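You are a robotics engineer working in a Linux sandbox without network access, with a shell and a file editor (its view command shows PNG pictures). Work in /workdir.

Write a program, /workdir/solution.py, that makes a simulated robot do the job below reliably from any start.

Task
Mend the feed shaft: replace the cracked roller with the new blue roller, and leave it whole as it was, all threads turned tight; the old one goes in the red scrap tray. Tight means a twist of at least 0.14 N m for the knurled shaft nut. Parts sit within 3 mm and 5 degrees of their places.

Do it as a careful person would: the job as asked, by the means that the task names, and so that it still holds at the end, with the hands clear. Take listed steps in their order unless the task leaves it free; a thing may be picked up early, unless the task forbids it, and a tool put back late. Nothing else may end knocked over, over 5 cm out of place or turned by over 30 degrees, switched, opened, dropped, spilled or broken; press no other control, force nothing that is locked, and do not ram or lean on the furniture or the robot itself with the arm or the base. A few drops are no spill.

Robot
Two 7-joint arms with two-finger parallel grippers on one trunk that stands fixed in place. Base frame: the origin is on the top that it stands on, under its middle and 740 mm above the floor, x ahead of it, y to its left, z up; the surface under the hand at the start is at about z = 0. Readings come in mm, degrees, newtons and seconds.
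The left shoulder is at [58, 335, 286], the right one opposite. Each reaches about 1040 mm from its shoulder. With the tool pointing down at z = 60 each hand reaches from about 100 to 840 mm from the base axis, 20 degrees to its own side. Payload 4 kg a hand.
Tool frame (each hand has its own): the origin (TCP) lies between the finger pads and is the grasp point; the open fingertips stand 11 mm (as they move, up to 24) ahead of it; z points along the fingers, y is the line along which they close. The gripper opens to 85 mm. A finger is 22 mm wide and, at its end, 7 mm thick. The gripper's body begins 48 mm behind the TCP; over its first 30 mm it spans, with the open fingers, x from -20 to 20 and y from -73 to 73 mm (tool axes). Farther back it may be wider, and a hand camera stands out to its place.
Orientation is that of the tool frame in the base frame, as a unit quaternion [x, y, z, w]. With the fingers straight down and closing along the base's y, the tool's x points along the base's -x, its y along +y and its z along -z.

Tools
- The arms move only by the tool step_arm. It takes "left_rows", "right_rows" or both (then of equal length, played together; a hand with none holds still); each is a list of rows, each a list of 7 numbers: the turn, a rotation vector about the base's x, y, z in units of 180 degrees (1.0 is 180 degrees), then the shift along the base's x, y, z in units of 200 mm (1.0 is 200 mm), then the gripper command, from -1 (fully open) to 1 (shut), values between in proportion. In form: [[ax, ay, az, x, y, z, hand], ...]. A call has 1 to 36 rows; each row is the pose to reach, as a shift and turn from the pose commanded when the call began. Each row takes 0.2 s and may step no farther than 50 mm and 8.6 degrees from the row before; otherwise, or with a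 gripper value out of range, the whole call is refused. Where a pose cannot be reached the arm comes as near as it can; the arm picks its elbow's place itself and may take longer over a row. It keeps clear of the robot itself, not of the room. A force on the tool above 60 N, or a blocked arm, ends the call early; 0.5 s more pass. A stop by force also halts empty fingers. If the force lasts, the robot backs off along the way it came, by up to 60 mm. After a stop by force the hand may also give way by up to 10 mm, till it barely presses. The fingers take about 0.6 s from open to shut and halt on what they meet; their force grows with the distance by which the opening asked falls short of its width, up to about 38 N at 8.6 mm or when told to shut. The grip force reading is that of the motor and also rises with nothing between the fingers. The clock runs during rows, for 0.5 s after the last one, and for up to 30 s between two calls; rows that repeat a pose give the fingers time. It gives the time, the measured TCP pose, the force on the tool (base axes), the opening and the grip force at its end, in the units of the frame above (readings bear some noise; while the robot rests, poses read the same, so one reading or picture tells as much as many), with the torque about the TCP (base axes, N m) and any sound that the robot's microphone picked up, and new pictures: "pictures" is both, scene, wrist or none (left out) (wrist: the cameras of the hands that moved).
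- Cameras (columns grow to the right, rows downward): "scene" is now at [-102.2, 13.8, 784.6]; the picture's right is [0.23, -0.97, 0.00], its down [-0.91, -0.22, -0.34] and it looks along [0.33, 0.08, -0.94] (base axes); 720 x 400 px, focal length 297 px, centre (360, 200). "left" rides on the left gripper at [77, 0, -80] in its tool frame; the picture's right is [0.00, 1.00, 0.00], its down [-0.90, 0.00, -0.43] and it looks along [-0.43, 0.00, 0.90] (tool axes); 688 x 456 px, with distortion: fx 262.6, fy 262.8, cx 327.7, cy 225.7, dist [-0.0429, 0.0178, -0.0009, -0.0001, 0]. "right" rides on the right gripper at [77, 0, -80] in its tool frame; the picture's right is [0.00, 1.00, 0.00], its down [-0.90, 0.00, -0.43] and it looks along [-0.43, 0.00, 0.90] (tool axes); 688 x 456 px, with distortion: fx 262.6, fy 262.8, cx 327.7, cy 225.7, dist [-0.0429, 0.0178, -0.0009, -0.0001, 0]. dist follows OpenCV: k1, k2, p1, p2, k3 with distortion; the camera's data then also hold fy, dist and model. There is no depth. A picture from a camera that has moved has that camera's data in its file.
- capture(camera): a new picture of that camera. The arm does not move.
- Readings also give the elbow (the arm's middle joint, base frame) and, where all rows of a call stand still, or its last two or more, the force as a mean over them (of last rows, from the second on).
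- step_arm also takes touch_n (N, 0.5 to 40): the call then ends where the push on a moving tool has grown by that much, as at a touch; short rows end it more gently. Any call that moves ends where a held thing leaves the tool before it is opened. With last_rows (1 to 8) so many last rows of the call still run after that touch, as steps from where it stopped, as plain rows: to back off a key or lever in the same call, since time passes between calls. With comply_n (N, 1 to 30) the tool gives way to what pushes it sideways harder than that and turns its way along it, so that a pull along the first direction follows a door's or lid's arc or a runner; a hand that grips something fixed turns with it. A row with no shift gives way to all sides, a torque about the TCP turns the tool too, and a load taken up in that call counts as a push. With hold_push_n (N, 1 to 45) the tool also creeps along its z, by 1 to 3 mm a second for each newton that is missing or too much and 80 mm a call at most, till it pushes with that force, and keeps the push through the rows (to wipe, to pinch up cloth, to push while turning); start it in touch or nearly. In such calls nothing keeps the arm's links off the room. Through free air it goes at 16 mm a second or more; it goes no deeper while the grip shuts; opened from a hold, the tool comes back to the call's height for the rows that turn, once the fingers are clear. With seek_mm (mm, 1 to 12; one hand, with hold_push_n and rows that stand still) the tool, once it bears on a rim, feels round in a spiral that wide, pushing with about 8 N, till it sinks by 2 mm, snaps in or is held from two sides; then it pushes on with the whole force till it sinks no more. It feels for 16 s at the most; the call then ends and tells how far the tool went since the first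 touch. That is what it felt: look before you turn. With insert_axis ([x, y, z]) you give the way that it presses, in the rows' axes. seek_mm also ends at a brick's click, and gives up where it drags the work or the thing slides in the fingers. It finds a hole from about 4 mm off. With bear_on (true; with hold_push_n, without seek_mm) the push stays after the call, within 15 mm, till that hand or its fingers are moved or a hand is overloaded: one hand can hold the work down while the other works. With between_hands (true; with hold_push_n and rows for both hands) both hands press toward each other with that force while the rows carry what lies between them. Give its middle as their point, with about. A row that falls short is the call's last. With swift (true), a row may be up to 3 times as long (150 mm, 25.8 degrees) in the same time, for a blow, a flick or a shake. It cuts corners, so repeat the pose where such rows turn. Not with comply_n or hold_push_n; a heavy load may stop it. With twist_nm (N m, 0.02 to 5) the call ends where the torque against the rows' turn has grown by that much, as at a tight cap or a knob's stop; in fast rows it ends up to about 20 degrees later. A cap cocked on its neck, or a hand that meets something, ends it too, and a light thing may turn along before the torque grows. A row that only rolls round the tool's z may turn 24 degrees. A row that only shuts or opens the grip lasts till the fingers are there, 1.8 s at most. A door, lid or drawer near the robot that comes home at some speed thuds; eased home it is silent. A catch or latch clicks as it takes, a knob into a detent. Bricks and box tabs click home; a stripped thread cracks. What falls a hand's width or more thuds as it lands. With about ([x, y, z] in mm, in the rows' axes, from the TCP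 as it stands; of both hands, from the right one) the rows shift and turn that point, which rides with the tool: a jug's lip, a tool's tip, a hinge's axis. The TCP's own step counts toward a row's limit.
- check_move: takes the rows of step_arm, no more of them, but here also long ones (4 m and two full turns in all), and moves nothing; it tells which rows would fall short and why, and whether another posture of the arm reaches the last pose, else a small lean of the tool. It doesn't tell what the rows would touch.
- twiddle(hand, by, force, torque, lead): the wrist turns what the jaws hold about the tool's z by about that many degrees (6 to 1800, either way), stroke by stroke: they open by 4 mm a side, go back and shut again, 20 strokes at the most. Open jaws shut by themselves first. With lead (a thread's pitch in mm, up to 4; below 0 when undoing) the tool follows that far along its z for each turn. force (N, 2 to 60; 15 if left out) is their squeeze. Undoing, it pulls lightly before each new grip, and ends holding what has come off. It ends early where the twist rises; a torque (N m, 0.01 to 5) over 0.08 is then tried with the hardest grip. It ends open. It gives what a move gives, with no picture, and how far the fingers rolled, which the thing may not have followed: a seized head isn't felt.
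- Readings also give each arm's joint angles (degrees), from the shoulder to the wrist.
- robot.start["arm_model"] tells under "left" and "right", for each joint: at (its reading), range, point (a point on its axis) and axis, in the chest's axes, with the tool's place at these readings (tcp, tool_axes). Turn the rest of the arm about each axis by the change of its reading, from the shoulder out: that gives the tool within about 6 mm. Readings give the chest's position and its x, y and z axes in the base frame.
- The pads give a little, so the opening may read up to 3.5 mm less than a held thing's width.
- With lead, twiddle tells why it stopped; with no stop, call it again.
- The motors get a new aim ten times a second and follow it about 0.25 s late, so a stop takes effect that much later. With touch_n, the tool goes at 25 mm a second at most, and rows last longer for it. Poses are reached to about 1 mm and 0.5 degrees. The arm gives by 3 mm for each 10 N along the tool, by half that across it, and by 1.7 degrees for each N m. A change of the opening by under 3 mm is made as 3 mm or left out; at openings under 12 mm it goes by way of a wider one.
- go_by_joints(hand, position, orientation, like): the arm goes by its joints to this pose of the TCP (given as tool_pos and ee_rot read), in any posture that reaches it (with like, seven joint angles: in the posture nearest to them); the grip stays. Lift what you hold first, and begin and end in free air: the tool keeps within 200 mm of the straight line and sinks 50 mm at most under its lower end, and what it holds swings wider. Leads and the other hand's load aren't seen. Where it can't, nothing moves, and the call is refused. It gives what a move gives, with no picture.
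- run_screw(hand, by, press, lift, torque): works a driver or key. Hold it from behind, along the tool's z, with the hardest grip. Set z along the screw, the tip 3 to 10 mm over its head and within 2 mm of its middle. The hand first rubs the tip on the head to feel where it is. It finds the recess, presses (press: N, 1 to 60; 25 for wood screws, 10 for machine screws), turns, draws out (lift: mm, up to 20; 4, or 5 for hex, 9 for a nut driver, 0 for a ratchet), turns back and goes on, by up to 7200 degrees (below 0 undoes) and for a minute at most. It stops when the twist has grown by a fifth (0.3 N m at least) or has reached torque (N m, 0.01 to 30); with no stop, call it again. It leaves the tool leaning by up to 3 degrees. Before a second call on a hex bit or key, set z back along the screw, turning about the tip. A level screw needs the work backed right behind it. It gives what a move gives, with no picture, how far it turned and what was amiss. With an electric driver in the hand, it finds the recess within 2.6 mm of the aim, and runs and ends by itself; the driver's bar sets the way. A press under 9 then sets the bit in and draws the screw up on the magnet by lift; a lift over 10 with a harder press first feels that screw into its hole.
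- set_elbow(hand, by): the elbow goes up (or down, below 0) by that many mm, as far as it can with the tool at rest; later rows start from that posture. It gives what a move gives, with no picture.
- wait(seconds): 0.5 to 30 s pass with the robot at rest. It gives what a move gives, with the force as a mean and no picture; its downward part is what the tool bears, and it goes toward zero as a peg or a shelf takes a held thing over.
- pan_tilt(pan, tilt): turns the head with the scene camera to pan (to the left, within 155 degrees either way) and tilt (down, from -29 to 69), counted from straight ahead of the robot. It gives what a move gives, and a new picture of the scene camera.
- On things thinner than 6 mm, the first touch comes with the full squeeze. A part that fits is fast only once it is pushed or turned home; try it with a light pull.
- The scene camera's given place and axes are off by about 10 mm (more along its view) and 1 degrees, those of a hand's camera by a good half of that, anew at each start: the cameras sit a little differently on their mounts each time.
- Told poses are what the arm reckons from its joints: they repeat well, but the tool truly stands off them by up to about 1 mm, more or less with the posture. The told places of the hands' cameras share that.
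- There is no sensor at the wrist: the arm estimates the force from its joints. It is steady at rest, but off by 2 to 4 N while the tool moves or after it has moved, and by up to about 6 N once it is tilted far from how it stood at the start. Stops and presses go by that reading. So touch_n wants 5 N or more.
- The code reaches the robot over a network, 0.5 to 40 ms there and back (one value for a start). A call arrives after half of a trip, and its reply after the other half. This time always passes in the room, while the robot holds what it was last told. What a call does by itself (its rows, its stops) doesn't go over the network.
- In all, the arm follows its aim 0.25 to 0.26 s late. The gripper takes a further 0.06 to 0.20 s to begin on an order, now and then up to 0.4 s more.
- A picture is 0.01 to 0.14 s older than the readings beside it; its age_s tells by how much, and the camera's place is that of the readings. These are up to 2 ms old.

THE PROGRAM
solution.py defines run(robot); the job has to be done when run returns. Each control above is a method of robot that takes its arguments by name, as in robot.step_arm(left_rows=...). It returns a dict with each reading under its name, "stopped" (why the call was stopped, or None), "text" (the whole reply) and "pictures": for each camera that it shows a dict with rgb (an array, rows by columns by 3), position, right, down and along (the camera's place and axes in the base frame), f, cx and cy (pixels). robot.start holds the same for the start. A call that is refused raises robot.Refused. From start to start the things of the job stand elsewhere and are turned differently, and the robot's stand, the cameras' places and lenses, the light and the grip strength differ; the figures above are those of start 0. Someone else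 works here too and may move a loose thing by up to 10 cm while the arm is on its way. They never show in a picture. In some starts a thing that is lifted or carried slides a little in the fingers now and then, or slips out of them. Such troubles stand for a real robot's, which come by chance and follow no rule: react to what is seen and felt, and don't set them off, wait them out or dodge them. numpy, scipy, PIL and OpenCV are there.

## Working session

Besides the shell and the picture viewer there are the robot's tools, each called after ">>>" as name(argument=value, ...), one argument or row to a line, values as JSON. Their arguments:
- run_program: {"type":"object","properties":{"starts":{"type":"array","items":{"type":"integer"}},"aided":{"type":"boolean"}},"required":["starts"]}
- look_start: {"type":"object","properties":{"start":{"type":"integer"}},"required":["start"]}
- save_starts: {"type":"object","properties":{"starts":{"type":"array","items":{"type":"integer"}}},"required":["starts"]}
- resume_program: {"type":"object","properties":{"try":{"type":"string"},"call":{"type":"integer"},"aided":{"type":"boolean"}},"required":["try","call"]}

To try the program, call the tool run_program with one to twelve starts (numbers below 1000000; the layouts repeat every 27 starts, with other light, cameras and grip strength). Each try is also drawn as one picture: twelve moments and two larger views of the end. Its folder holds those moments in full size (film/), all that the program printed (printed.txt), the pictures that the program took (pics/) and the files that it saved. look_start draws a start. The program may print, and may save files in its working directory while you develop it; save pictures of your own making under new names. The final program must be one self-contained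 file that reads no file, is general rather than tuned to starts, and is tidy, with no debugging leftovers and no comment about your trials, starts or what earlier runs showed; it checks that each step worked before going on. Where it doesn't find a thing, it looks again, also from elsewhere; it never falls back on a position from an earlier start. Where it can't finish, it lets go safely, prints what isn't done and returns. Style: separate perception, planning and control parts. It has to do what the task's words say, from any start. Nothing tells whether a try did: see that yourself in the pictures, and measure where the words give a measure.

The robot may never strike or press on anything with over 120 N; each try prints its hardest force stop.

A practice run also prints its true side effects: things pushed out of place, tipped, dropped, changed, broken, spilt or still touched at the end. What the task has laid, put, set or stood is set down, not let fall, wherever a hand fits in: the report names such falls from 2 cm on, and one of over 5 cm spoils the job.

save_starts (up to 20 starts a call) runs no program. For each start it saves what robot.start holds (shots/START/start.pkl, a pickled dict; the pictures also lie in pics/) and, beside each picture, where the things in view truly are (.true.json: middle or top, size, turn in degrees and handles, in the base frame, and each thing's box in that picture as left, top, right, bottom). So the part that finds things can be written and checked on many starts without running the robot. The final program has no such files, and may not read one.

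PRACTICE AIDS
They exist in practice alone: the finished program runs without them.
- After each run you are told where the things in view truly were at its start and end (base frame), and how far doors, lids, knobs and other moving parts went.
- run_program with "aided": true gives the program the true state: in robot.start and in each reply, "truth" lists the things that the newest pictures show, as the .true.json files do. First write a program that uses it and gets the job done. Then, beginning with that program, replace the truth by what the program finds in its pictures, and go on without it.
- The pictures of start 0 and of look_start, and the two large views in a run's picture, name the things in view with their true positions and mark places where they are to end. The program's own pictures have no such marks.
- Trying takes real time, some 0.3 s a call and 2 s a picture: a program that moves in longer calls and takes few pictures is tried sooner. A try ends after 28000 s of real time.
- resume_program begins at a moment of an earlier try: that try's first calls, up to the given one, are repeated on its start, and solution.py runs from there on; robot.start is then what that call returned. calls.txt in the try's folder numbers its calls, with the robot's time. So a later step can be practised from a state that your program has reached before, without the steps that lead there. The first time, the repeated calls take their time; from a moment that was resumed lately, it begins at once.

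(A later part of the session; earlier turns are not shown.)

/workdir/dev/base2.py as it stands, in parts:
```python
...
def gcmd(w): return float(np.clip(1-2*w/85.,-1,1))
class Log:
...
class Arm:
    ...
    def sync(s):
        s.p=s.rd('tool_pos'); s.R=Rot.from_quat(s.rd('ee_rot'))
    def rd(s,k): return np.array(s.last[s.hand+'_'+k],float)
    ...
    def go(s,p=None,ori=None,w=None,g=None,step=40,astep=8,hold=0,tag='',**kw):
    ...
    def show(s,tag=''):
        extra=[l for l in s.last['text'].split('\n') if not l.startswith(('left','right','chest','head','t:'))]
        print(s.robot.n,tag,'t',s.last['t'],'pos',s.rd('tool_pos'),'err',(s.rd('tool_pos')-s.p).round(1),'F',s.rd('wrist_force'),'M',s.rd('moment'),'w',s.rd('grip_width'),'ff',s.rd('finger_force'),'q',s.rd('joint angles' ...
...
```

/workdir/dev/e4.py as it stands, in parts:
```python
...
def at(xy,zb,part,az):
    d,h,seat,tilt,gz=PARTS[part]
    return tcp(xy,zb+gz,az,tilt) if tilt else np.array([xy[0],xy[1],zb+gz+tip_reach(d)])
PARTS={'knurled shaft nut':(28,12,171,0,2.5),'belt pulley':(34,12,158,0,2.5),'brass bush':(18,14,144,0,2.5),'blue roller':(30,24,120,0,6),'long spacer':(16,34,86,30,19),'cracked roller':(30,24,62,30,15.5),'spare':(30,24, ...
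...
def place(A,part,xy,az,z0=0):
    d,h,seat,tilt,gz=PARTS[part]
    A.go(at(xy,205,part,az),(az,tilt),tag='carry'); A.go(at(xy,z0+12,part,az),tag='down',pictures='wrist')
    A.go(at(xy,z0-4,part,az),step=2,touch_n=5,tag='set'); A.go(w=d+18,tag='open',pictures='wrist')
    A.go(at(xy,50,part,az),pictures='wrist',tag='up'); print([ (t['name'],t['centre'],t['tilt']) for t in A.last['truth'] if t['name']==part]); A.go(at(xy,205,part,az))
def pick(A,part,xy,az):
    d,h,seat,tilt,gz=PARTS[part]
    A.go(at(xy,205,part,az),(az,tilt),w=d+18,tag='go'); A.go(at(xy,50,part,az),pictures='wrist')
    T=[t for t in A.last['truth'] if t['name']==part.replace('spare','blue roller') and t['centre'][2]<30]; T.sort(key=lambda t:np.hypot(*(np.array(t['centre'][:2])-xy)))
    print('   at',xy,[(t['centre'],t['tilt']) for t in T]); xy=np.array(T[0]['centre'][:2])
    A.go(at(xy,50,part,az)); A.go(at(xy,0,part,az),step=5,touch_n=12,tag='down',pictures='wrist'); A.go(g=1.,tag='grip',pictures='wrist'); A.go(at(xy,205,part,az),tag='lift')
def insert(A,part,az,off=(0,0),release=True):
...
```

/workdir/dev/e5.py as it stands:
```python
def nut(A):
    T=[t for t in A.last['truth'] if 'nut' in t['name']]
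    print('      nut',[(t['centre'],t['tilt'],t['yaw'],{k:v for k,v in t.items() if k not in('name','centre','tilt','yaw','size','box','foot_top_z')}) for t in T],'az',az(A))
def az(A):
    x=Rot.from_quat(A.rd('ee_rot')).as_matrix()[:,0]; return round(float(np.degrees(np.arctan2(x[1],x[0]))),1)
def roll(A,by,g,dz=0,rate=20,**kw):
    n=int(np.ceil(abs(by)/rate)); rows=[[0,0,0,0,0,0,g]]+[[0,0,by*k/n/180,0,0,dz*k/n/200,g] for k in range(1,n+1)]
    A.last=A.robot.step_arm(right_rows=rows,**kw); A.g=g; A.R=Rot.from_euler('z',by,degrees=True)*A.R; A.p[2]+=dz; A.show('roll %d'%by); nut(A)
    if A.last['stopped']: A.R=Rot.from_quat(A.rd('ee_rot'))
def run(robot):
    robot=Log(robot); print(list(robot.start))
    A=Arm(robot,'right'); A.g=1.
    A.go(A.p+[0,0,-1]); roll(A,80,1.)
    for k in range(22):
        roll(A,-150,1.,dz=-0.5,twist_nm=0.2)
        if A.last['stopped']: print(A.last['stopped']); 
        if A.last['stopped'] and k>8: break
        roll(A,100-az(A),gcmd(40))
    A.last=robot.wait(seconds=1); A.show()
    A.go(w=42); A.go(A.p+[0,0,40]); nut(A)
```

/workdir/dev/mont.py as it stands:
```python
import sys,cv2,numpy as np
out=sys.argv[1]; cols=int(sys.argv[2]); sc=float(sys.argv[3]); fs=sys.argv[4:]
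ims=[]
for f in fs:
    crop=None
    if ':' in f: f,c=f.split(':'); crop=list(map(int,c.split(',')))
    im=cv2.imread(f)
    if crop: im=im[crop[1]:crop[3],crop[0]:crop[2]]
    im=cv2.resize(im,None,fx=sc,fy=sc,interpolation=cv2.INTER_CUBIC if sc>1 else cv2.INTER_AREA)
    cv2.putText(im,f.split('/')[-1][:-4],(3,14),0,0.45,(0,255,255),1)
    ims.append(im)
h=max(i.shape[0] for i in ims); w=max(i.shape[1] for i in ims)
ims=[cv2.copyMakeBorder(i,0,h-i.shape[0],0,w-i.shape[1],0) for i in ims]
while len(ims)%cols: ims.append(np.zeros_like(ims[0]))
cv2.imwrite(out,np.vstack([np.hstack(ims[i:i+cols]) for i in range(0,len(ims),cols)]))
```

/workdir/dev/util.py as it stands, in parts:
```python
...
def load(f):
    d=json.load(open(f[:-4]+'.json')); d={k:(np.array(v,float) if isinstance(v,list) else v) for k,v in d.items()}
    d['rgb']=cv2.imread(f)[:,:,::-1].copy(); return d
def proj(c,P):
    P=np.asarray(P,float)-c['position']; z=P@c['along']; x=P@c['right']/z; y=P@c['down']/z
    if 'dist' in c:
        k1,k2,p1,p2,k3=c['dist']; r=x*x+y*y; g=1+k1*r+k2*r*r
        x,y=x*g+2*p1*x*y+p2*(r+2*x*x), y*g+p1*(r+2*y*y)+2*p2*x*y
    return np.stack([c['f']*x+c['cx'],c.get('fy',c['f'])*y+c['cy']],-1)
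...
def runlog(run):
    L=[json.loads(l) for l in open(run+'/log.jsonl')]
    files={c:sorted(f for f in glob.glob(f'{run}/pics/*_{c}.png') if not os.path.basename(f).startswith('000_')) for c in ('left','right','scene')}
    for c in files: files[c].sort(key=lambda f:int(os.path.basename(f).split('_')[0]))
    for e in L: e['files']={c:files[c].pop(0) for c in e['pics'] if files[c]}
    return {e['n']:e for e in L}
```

View /workdir/pics/m.png

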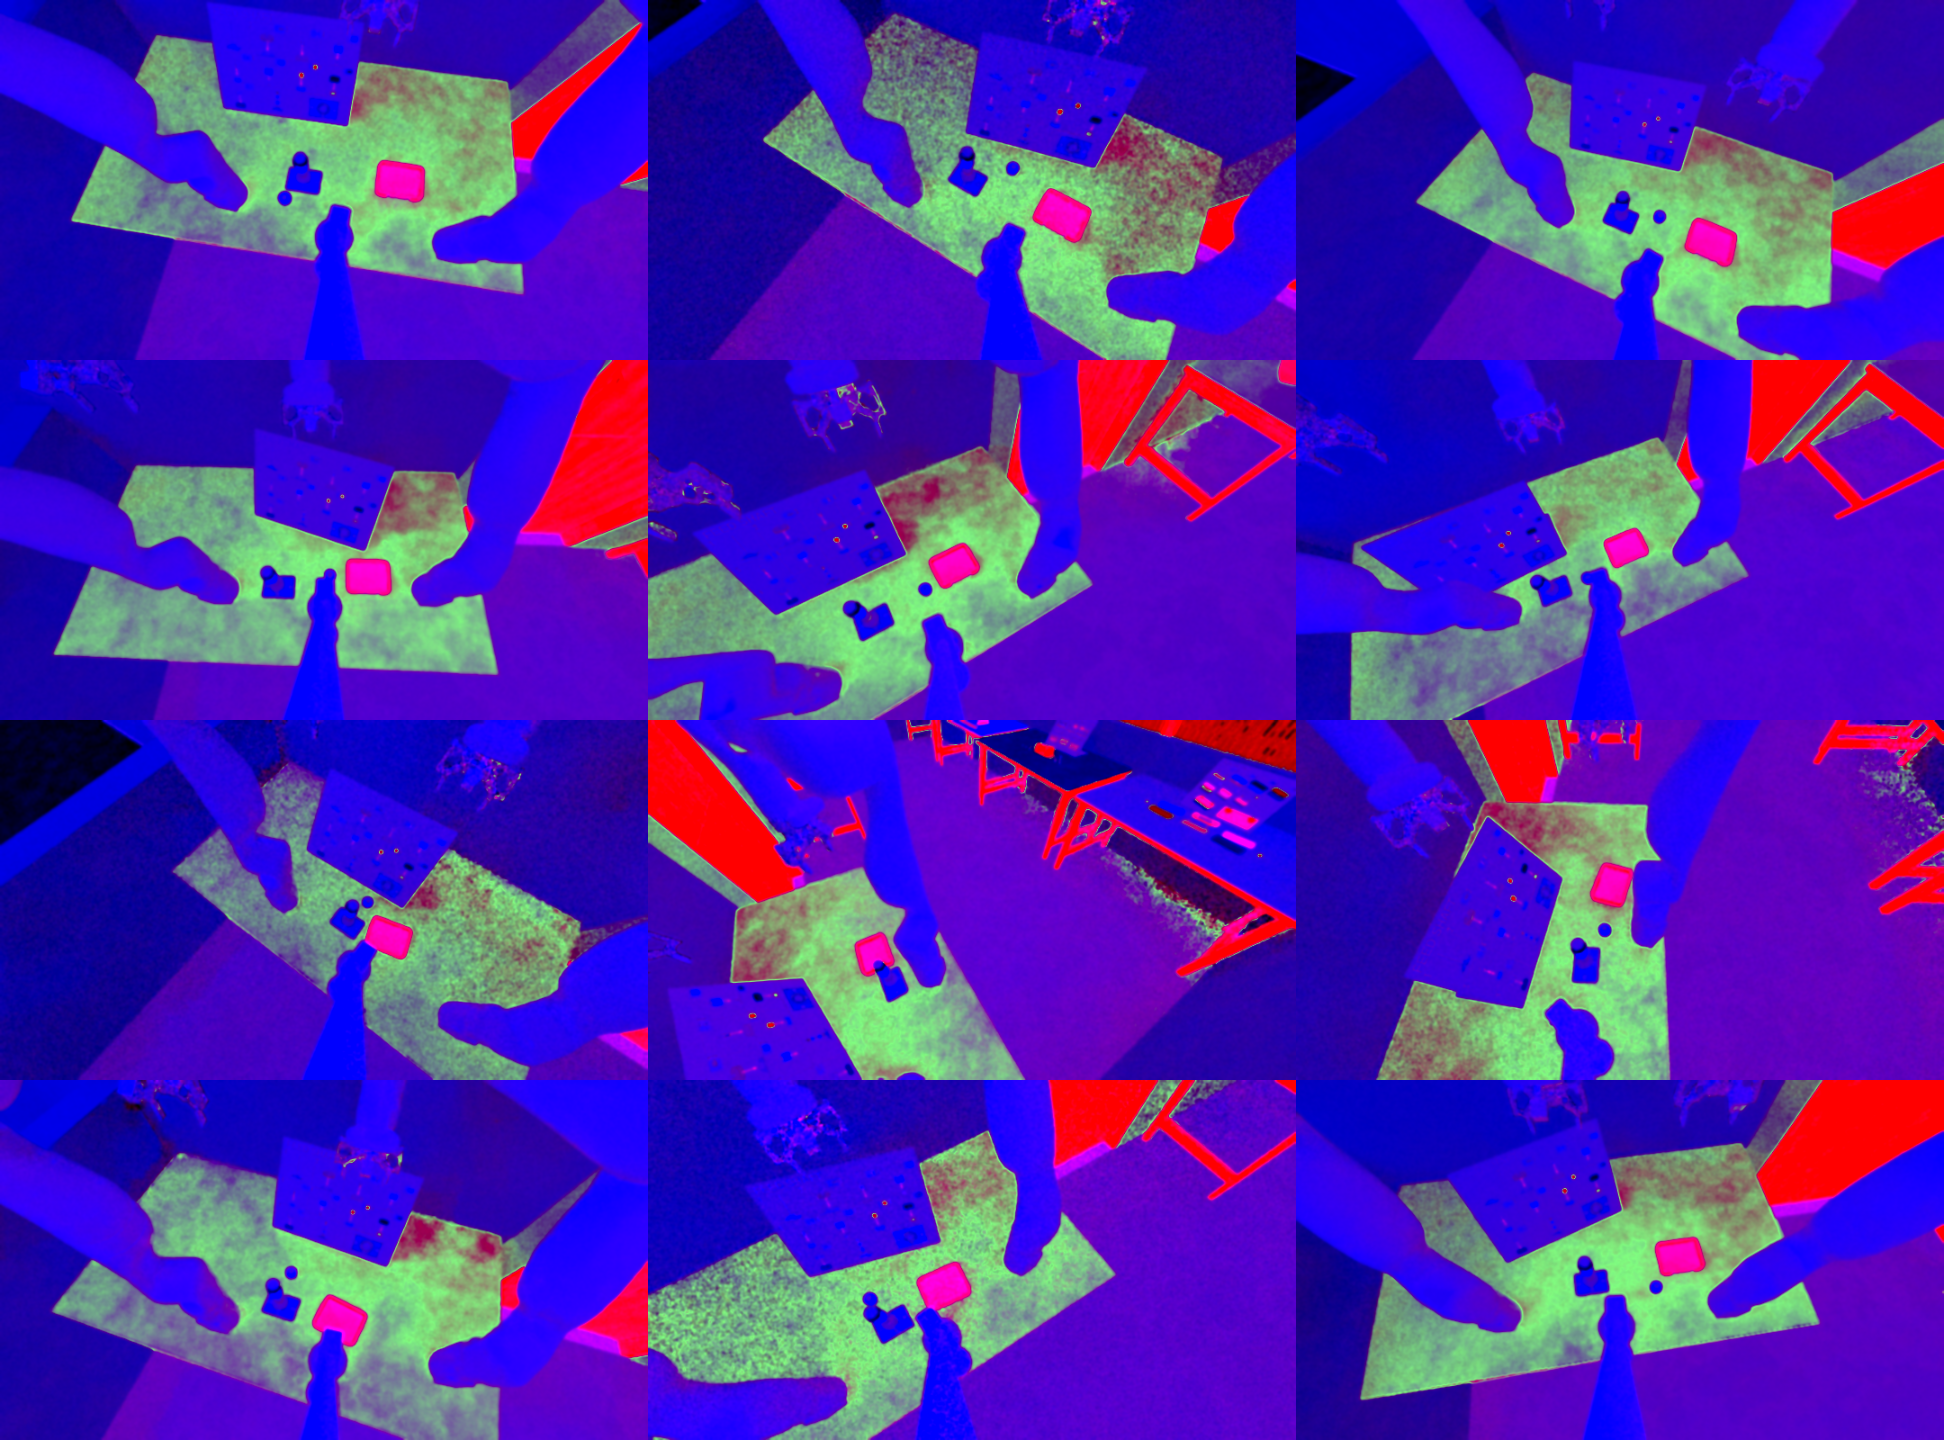

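```bash
cd /workdir; cat > dev/t2.py <<'E'
import sys,pickle; sys.path.insert(0,'dev')
from util import *
from scipy.spatial.transform import Rotation as Rot
from scipy.optimize import least_squares
np.set_printoptions(suppress=True,linewidth=200,precision=2)
def fix(c,m):
    c=dict(c); A=np.stack([c['right'],c['down'],c['along']],1); c['position']=c['position']+A@m[:3]; A=A@Rot.from_rotvec(m[3:],degrees=True).as_matrix(); c['right'],c['down'],c['along']=A.T; return c
def orth(c,x,y,z,half,res):
    X,Y=np.meshgrid(np.arange(-half,half+1e-6,res)+x,np.arange(-half,half+1e-6,res)+y)
    uv=proj(c,np.stack([X,Y,np.full_like(X,z)],-1)).astype(np.float32)
    return cv2.remap(c['rgb'],uv[...,0],uv[...,1],cv2.INTER_CUBIC)
def ring(c,x,y,z,half=30,res=.25,radii=(4.1,13.5)):
    im=orth(c,x,y,z,half,res).astype(np.float32); im=cv2.GaussianBlur(im,(0,0),2)
    gx=cv2.Sobel(im,-1,1,0); gy=cv2.Sobel(im,-1,0,1); S=0
    n=im.shape[0]
    for r in radii:
        for a in np.arange(0,360,15.):
            ca,sa=np.cos(np.radians(a)),np.sin(np.radians(a)); g=np.sqrt(np.linalg.norm(gx*ca+gy*sa,axis=-1))
            S=S+cv2.warpAffine(g,np.float32([[1,0,-r*ca/res],[0,1,-r*sa/res]]),(n,n))
    j,i=np.unravel_index(S.argmax(),S.shape); return np.array([x-half+i*res,y-half+j*res,z])
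if __name__=='__main__':
    fs=[f'runs/005_start0/pics/0{k}_right.png' for k in '03 04 05 07 08 09 11 12 13 15 17'.split()]
    C=[load(f) for f in fs]; P=[ring(c,151,127,183) for c in C]; U=[proj(c,p) for c,p in zip(C,P)]
    print(np.array(P))
    def res(v): return np.concatenate([(proj(fix(c,v[:6]),v[6:])-u)/.5 for c,u in zip(C,U)]+[v[:3]/5,v[3:6]/.6])
    r=least_squares(res,np.r_[np.zeros(6),151,127,183]); print(r.x,(res(r.x)*.5).round(1)); np.save('dev/mount0.npy',r.x)
    m=r.x[:6]; out=[]
    for k in (2,3,4,9):
        out.append(orth(fix(C[k],m),151,127,8,70,.35))
    cv2.imwrite('pics/m.png',np.hstack(out)[:,:,::-1])
    L=runlog('runs/006_start0'); out=[]
    for n,(x,y,z) in {135:(260,20,24),137:(260,20,24),147:(260,80,14),159:(260,140,12),172:(261,200,12),122:(196,16,34)}.items():
        c=fix(load(L[n]['files']['right']),m); p=ring(c,x,y,z,10,radii=(4.2,)); print(n,p,[t['centre'] for t in L[n]['reply']['truth'] if 'centre' in t and abs(t['centre'][1]-y)<8 and abs(t['centre'][0]-x)<12]); out.append(orth(c,*p,20,.15))
    cv2.imwrite('pics/m2.png',np.hstack(out)[:,:,::-1])
E
python3 dev/t2.py; python3 dev/mont.py pics/m3.png 1 1 pics/m.png pics/m2.png
```

```text
[[156.5  128.25 183.  ]
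 [155.25 128.75 183.  ]
 [151.   132.   183.  ]
 [146.25 128.75 183.  ]
 [147.25 124.   183.  ]
 [145.25 130.75 183.  ]
 [151.25 132.25 183.  ]
 [158.   126.75 183.  ]
 [156.   129.75 183.  ]
 [153.   131.5  183.  ]
 [149.25 130.75 183.  ]]
[  3.64   1.45   6.13  -0.57   0.24   0.58 150.86 127.02 182.84] [ 0.  -0.5  0.2 -0.2  0.3  0.4  0.2  0.3 -0.2 -0.   0.  -0.2  0.4  0.3  0.3  0.4 -0.7 -0.1 -0.3  0.5 -0.2 -0.8  0.4  0.1  0.6 -0.5  0.2  0.5]
135 [260.   19.5  24. ] [[261.0, 20.0, 12.0]]
137 [261.25  20.5   24.  ] [[261.0, 20.0, 12.0]]
147 [258.75  79.5   14.  ] [[260.0, 79.0, 7.0]]
159 [259.25 140.75  12.  ] [[260.0, 140.0, 6.0]]
172 [261.25 200.25  12.  ] [[262.0, 200.0, 6.0]]
122 [189.25  21.    34.  ] [[190.0, 21.0, 17.0]]
```

View /workdir/pics/m3.png

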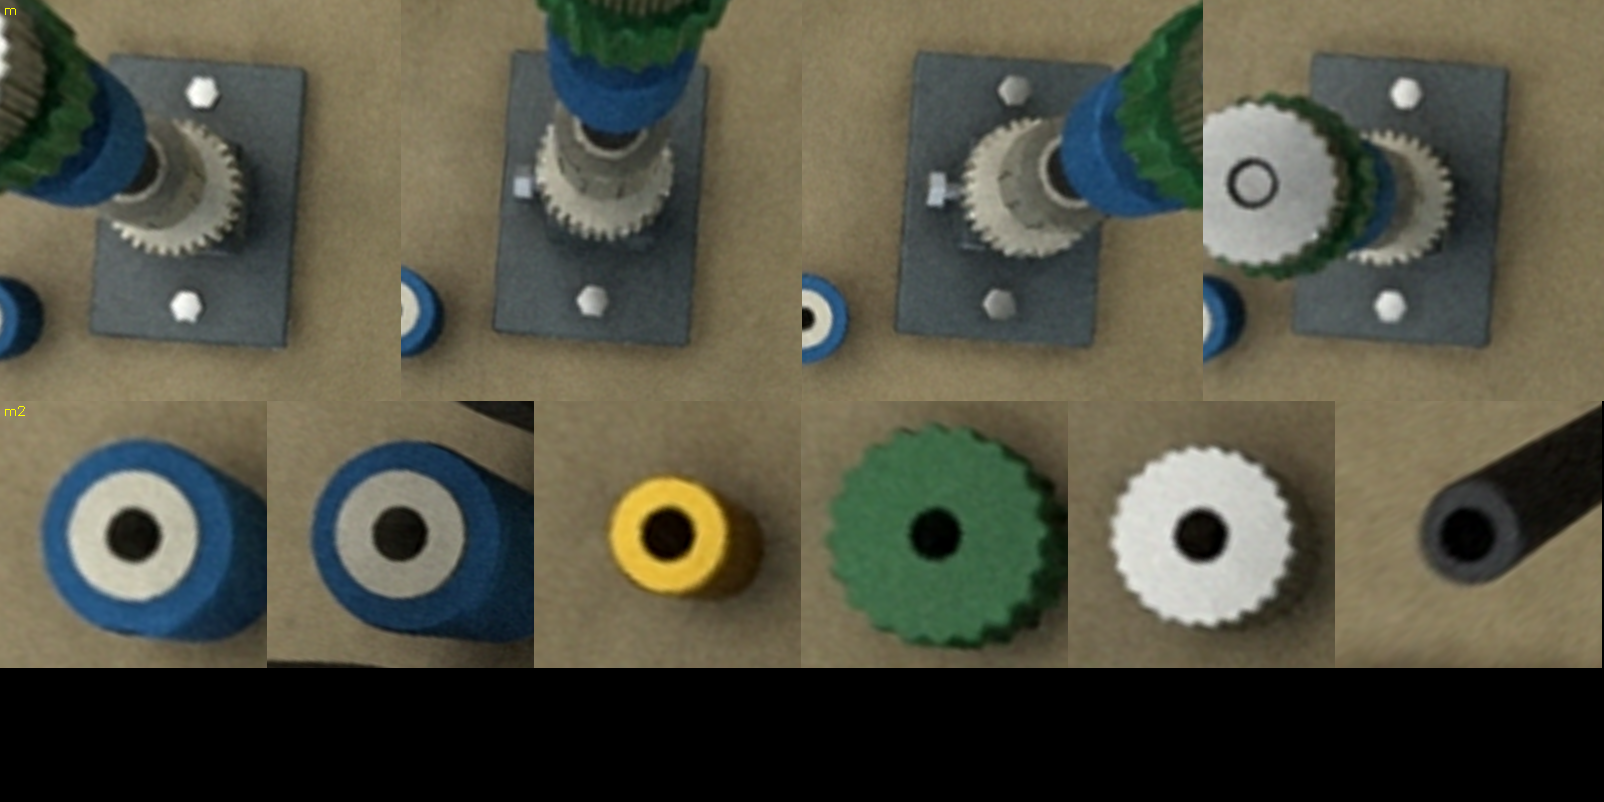

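```bash
cd /workdir; cat > dev/t3.py <<'E'
import sys; sys.path.insert(0,'dev')
from t2 import *
from collections import defaultdict
m=np.load('dev/mount0.npy')[:6]
L=runlog('runs/006_start0'); S=defaultdict(list)
for n,e in L.items():
    if 'right' not in e['files'] or 'truth' not in e['reply']: continue
    c=fix(load(e['files']['right']),m); im=cv2.GaussianBlur(c['rgb'].astype(np.float32),(0,0),.8)
    T=np.median(im[:200].reshape(-1,3),0)
    l=np.log((im+4)/(T+4)); F=np.stack([l[...,0]-l[...,1],l[...,2]-l[...,1],l[...,1]],-1)
    for t in e['reply']['truth']:
        if 'centre' not in t or t['size'][0]>40 or t['centre'][2]>30: continue
        C=np.array(t['centre']); r=t['size'][0]/2; h=t['size'][2]
        if np.linalg.norm(C-c['position'])>330: continue
        a=np.arange(0,6.28,.4); th=np.arctan2(*(c['position']-C)[1::-1]); b=th+np.linspace(-.9,.9,7)
        rr=12.3 if 'roller' in t['name'] else (r+4.2)/2
        top=C+np.stack([rr*np.cos(a),rr*np.sin(a),0*a+h/2],-1); side=C+np.stack([r*np.cos(b),r*np.sin(b),0*b],-1)
        def med(P):
            uv=proj(c,P).round().astype(int)
            if (uv<0).any() or (uv[:,0]>687).any() or (uv[:,1]>(280 if np.linalg.norm(C-c['position'])>140 else 350)).any(): return None
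            return np.median(F[uv[:,1],uv[:,0]],0)
        x,y,z=med(top),med(side),med(C+[[0,0,h/2]])
        if x is not None and y is not None: S[t['name']].append(np.r_[x,y,z[2]])
for k,v in S.items():
    v=np.array(v); print(k,len(v)); print(np.percentile(v,[0,10,50,90,100],axis=0))
E
python3 dev/t3.py
```

```text
blue roller 34
[[-0.91 -0.04 -1.2  -0.83 -0.03 -1.68 -1.68]
 [-0.84  0.05 -0.8  -0.75  0.1  -1.51 -1.58]
 [-0.68  0.62 -0.45 -0.63  0.53 -0.99 -1.  ]
 [-0.1   0.67 -0.27 -0.05  0.62 -0.61 -0.55]
 [-0.02  0.68 -0.24 -0.03  0.71 -0.22 -0.31]]
knurled shaft nut 33
[[-0.16  0.23  0.04 -0.08 -0.11 -1.05 -1.9 ]
 [-0.15  0.25  0.05 -0.07 -0.05 -0.87 -1.73]
 [-0.13  0.29  0.58 -0.02 -0.01 -0.55 -1.53]
 [-0.09  0.32  0.78  0.01  0.16 -0.33 -1.14]
 [-0.08  0.34  0.88  0.02  0.21 -0.2   0.14]]
belt pulley 34
[[-1.01 -0.27 -0.31 -0.85 -0.43 -1.69 -2.82]
 [-0.93 -0.22 -0.3  -0.69 -0.41 -1.52 -2.63]
 [-0.66 -0.09 -0.27 -0.57 -0.29 -0.96 -2.21]
 [-0.46 -0.   -0.02 -0.43 -0.16 -0.35 -1.4 ]
 [-0.39  0.07  0.28 -0.11 -0.06 -0.3  -0.3 ]]
brass bush 25
[[ 0.02 -0.86 -0.51  0.13 -1.34 -1.89 -2.88]
 [ 0.03 -0.81 -0.5   0.19 -1.28 -1.17 -2.56]
 [ 0.11 -0.74  0.41  0.26 -0.95 -0.94 -2.15]
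 [ 0.16 -0.32  0.7   0.29 -0.64 -0.62 -1.93]
 [ 0.17 -0.26  0.72  0.3  -0.56 -0.44 -1.87]]
long spacer 8
[[-0.14  0.2  -1.24 -0.04  0.02 -2.44 -3.23]
 [-0.14  0.23 -1.23 -0.04  0.03 -2.28 -3.  ]
 [-0.13  0.28 -0.35 -0.02  0.07 -1.77 -2.6 ]
 [-0.05  0.3   0.01  0.01  0.16 -1.56 -2.39]
 [-0.05  0.31  0.02  0.03  0.2  -1.48 -2.14]]
cracked roller 3
[[-0.1   0.16 -0.6   0.2   0.09 -1.53 -1.35]
 [-0.09  0.16 -0.5   0.23  0.09 -1.51 -1.3 ]
 [-0.05  0.17 -0.12  0.35  0.12 -1.42 -1.09]
 [-0.05  0.18  0.03  0.37  0.13 -1.39 -1.09]
 [-0.05  0.19  0.06  0.37  0.13 -1.38 -1.09]]
```

```bash
cd /workdir; python3 - <<'E'
s=open('dev/e4.py').read(); head=s[:s.index('def run(robot)')]
s5=open('dev/e5.py').read(); h5=s5[:s5.index('def run(robot)')].replace('def roll(','def roll2(')
open('dev/e6.py','w').write(head+h5+'''
def run(robot):
    robot=Log(robot); A=Arm(robot,'right'); A.g=1.; N='knurled shaft nut'
    A.go(A.p+[0,0,30]); place(A,N,(260,200),20)
    for part,spot in (('belt pulley',(260,140)),('brass bush',None)):
        d,h,seat,tilt,gz=PARTS[part]
        A.go(at(S,205,part,20),(20,0),w=d+14); A.go(at(S,seat,part,20),step=10,touch_n=12); A.go(g=1.); A.go(at(S,190,part,20),step=10,tag='off')
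        if spot: place(A,part,spot,20)
    z0=at(S,0,part,20)[2]; bot=lambda:A.rd('tool_pos')[2]-z0
    def seek(mm):
        t=A.last['t']; A.last=robot.step_arm(right_rows=[[0,0,0,0,0,0,1.]]*3,hold_push_n=8,seek_mm=mm,insert_axis=[0,0,-1]); A.sync(); A.show('seek%g'%mm); print('     bottom',bot(),'dt',A.last['t']-t)
    def down(z,step,touch):
        p=A.p.copy(); p[2]=z0+z; A.last=robot.step_arm(right_rows=[[0,0,0,0,0,(p[2]-A.p[2])*k/n/200,1.] for n in [int(np.ceil(abs(p[2]-A.p[2])/step))] for k in range(1,n+1)],touch_n=touch)
        if A.last['stopped']: p[2]=A.rd('tool_pos')[2]
        A.p=p; A.show('down'); print('     bottom',bot())
    for k,off in enumerate([(0.9,0),(0,-1.2),(-1.5,1),(2.5,0),(-2,-2),(0,3),(0.6,0.6),(0,0)]):
        print('== test',off); t0=A.last['t']
        A.go(at(S+off,187,part,20),step=10)
        down(160,3,6)
        for j in range(3):
            if bot()<164: break
            seek(4 if bot()>175 else 2)
        if bot()>146: down(141,5,12)
        print('== result',bot(),'time',A.last['t']-t0)
        if k<7: A.go(A.p*[1,1,0]+[0,0,z0+187],step=10)
    A.go(w=32); A.go(at(S,205,part,20))
    pick(A,'belt pulley',np.array([260,140.]),20); insert(A,'belt pulley',20,release=True)
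    pick(A,N,np.array([260,200.]),20); insert(A,N,20)
    A.p[2]=A.rd('tool_pos')[2]
    A.go(A.p+[0,0,-1]); roll2(A,80,1.)
    for k in range(22):
        roll2(A,-150,1.,dz=-0.5,twist_nm=0.12)
        if A.last['stopped'] and k>11: break
        roll2(A,100-az(A),gcmd(40))
    A.last=robot.wait(seconds=1); A.show()
    roll2(A,100-az(A),gcmd(40)); A.last=robot.wait(seconds=1); A.show('open')
    A.go(g=1.); A.last=robot.wait(seconds=1); A.show('shut')
    for k in range(30):
        roll2(A,-3 if k<20 else -10,1.); A.last=robot.wait(seconds=.6); A.show('   mean')
    A.go(w=42); A.go(A.p+[0,0,40]); nut(A)
''')
E
cat dev/kin.py dev/base2.py dev/e6.py > solution.py
```

```text
(no output)
```

>>> resume_program(
  try="006_start0",
  call=180,
  aided=true,
)

```text
start 0: the program crashed; ended at 535 s after 73 calls; force stops 0; side effects: none; picture: runs/008_start0/film.png
truly, at the start (base frame, mm): drive gear middle [151.0, 127.0, 41.0], turned -86.0 degrees; short spacer middle [151.0, 127.0, 54.0], turned -86.0 degrees; blue roller middle [81.0, 168.0, 12.0], turned -177.0 degrees; long spacer middle [151.0, 127.0, 103.0], turned -86.0 degrees; blue roller middle [151.0, 127.0, 132.0], turned -86.0 degrees; brass bush middle [151.0, 127.0, 151.0], turned -86.0 degrees; belt pulley middle [151.0, 127.0, 164.0], turned -86.0 degrees; knurled shaft nut middle [151.0, 127.0, 177.0], turned -86.0 degrees; cracked roller middle [151.0, 127.0, 74.0], turned -86.0 degrees; feed scrap top [212.0, -159.0, 4.0], turned -86.0 degrees; leaflet middle [454.0, 252.0, 133.0], turned -86.0 degrees; red scrap tray middle [212.0, -159.0, 15.0], turned -86.0 degrees
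truly, at the end (base frame, mm): drive gear middle [151.0, 127.0, 41.0], turned -87.0 degrees; short spacer middle [151.0, 127.0, 54.0], turned -87.0 degrees; blue roller middle [151.0, 127.0, 74.0], turned -180.0 degrees; long spacer middle [151.0, 127.0, 103.0], turned -89.0 degrees; blue roller middle [152.0, 127.0, 132.0], turned -86.0 degrees; brass bush middle [151.0, 127.0, 151.0], turned -91.0 degrees; belt pulley middle [151.0, 127.0, 164.0], turned -85.0 degrees; knurled shaft nut middle [151.0, 127.0, 184.0], turned -58.0 degrees; cracked roller middle [212.0, -160.0, 16.0], turned -16.0 degrees; feed scrap top [212.0, -159.0, 4.0], turned -86.0 degrees; leaflet middle [454.0, 252.0, 133.0], turned -86.0 degrees; red scrap tray middle [212.0, -159.0, 15.0], turned -86.0 degrees
 q [ 60.  43. -10.  91.  10.  48. -54.] []
63 down t 519.6 pos [259.9 140.5  26. ] err [-0.1  0.5  0.1] F [0.5 0.4 0. ] M [-0.11  0.12  0.11] w 51.5 ff 0.0 q [ 61.  47.  -9.  92.  10.  41. -55.] []
64 grip t 521.3 pos [259.9 140.5  25.8] err [-0.1  0.5 -0.1] F [ 0.4  0.2 -1.4] M [-0.1   0.12  0.13] w 32.8 ff 38.0 q [ 61.  47.  -9.  92.  10.  41. -56.] []
65 lift t 523.8 pos [259.9 139.9 230.1] err [-0.1 -0.1 -0.8] F [-0.4  0.1 -1.5] M [-0.1  -0.16 -0.02] w 32.8 ff 37.9 q [ 60.  32. -12.  79.   6.  70. -52.] []
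66 over t 525.0 pos [151.  126.7 250.1] err [ 0.  -0.3 -0.8] F [-0.4 -0.3 -0.7] M [-0.07 -0.08  0.02] w 32.8 ff 37.7 q [ 70.  25. -13.  86.   6.  70. -64.] []
67 hover t 526.7 pos [151.  127.4 213. ] err [0.  0.4 0.1] F [ 0.  -0.3 -0.5] M [-0.02 -0.01  0.01] w 32.8 ff 37.6 q [ 70.  27. -13.  90.   7.  64. -65.] []
[('belt pulley', [151.0, 127.0, 193.0], 0), ('knurled shaft nut', [151.0, 127.0, 205.0], 0)]
68 enter t 529.1 pos [151. 127. 195.] err [ 0.   0.  -0.9] F [-0.2  0.6 -2.3] M [-0.14 -0.04  0.05] w 32.8 ff 37.7 q [ 70.  28. -13.  92.   7.  61. -65.] []
69 slide t 530.2 pos [151.  127.1 183.2] err [0.  0.1 2.3] F [ 0.6 -2.1  5.3] M [0.05 0.05 0.06] w 32.8 ff 37.8 q [ 70.  29. -13.  93.   7.  59. -65.] []
70 open t 531.6 pos [151.  127.  183.1] err [0.  0.  2.2] F [ 1.4 -1.2 -0.3] M [0.11 0.14 0.07] w 52.0 ff 0.2 q [ 70.  29. -13.  93.   7.  59. -65.] []
71 up t 532.7 pos [151.4 127.1 230.9] err [0.4 0.1 0. ] F [-0.5 -1.4 -0.5] M [ 0.15 -0.08  0.06] w 52.0 ff 0.0 q [ 70.  26. -13.  88.   6.  67. -64.] []
72 go t 534.0 pos [261.  199.2 230.9] err [ 1.  -0.8 -0.6] F [ 0.2 -1.2  0. ] M [ 0.08 -0.03  0.09] w 46.0 ff 0.1 q [ 64.  39. -11.  65.   7.  77. -54.] []
73  t 535.4 pos [259.4 200.2  76.7] err [-0.6  0.2  0.2] F [ 1.8 -1.6  0.6] M [ 0.21  0.26 -0.04] w 46.0 ff 0.1 q [ 64.  48. -10.  78.   9.  55. -56.] []
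   at [260. 200.] []
Traceback (most recent call last):
  File "solution.py", line 163, in run
    pick(A,N,np.array([260,200.]),20); insert(A,N,20)
    ~~~~^^^^^^^^^^^^^^^^^^^^^^^^^^^^^
  File "solution.py", line 115, in pick
    print('   at',xy,[(t['centre'],t['tilt']) for t in T]); xy=np.array(T[0]['centre'][:2])
                                                                        ~^^^
IndexError: list index out of range
```

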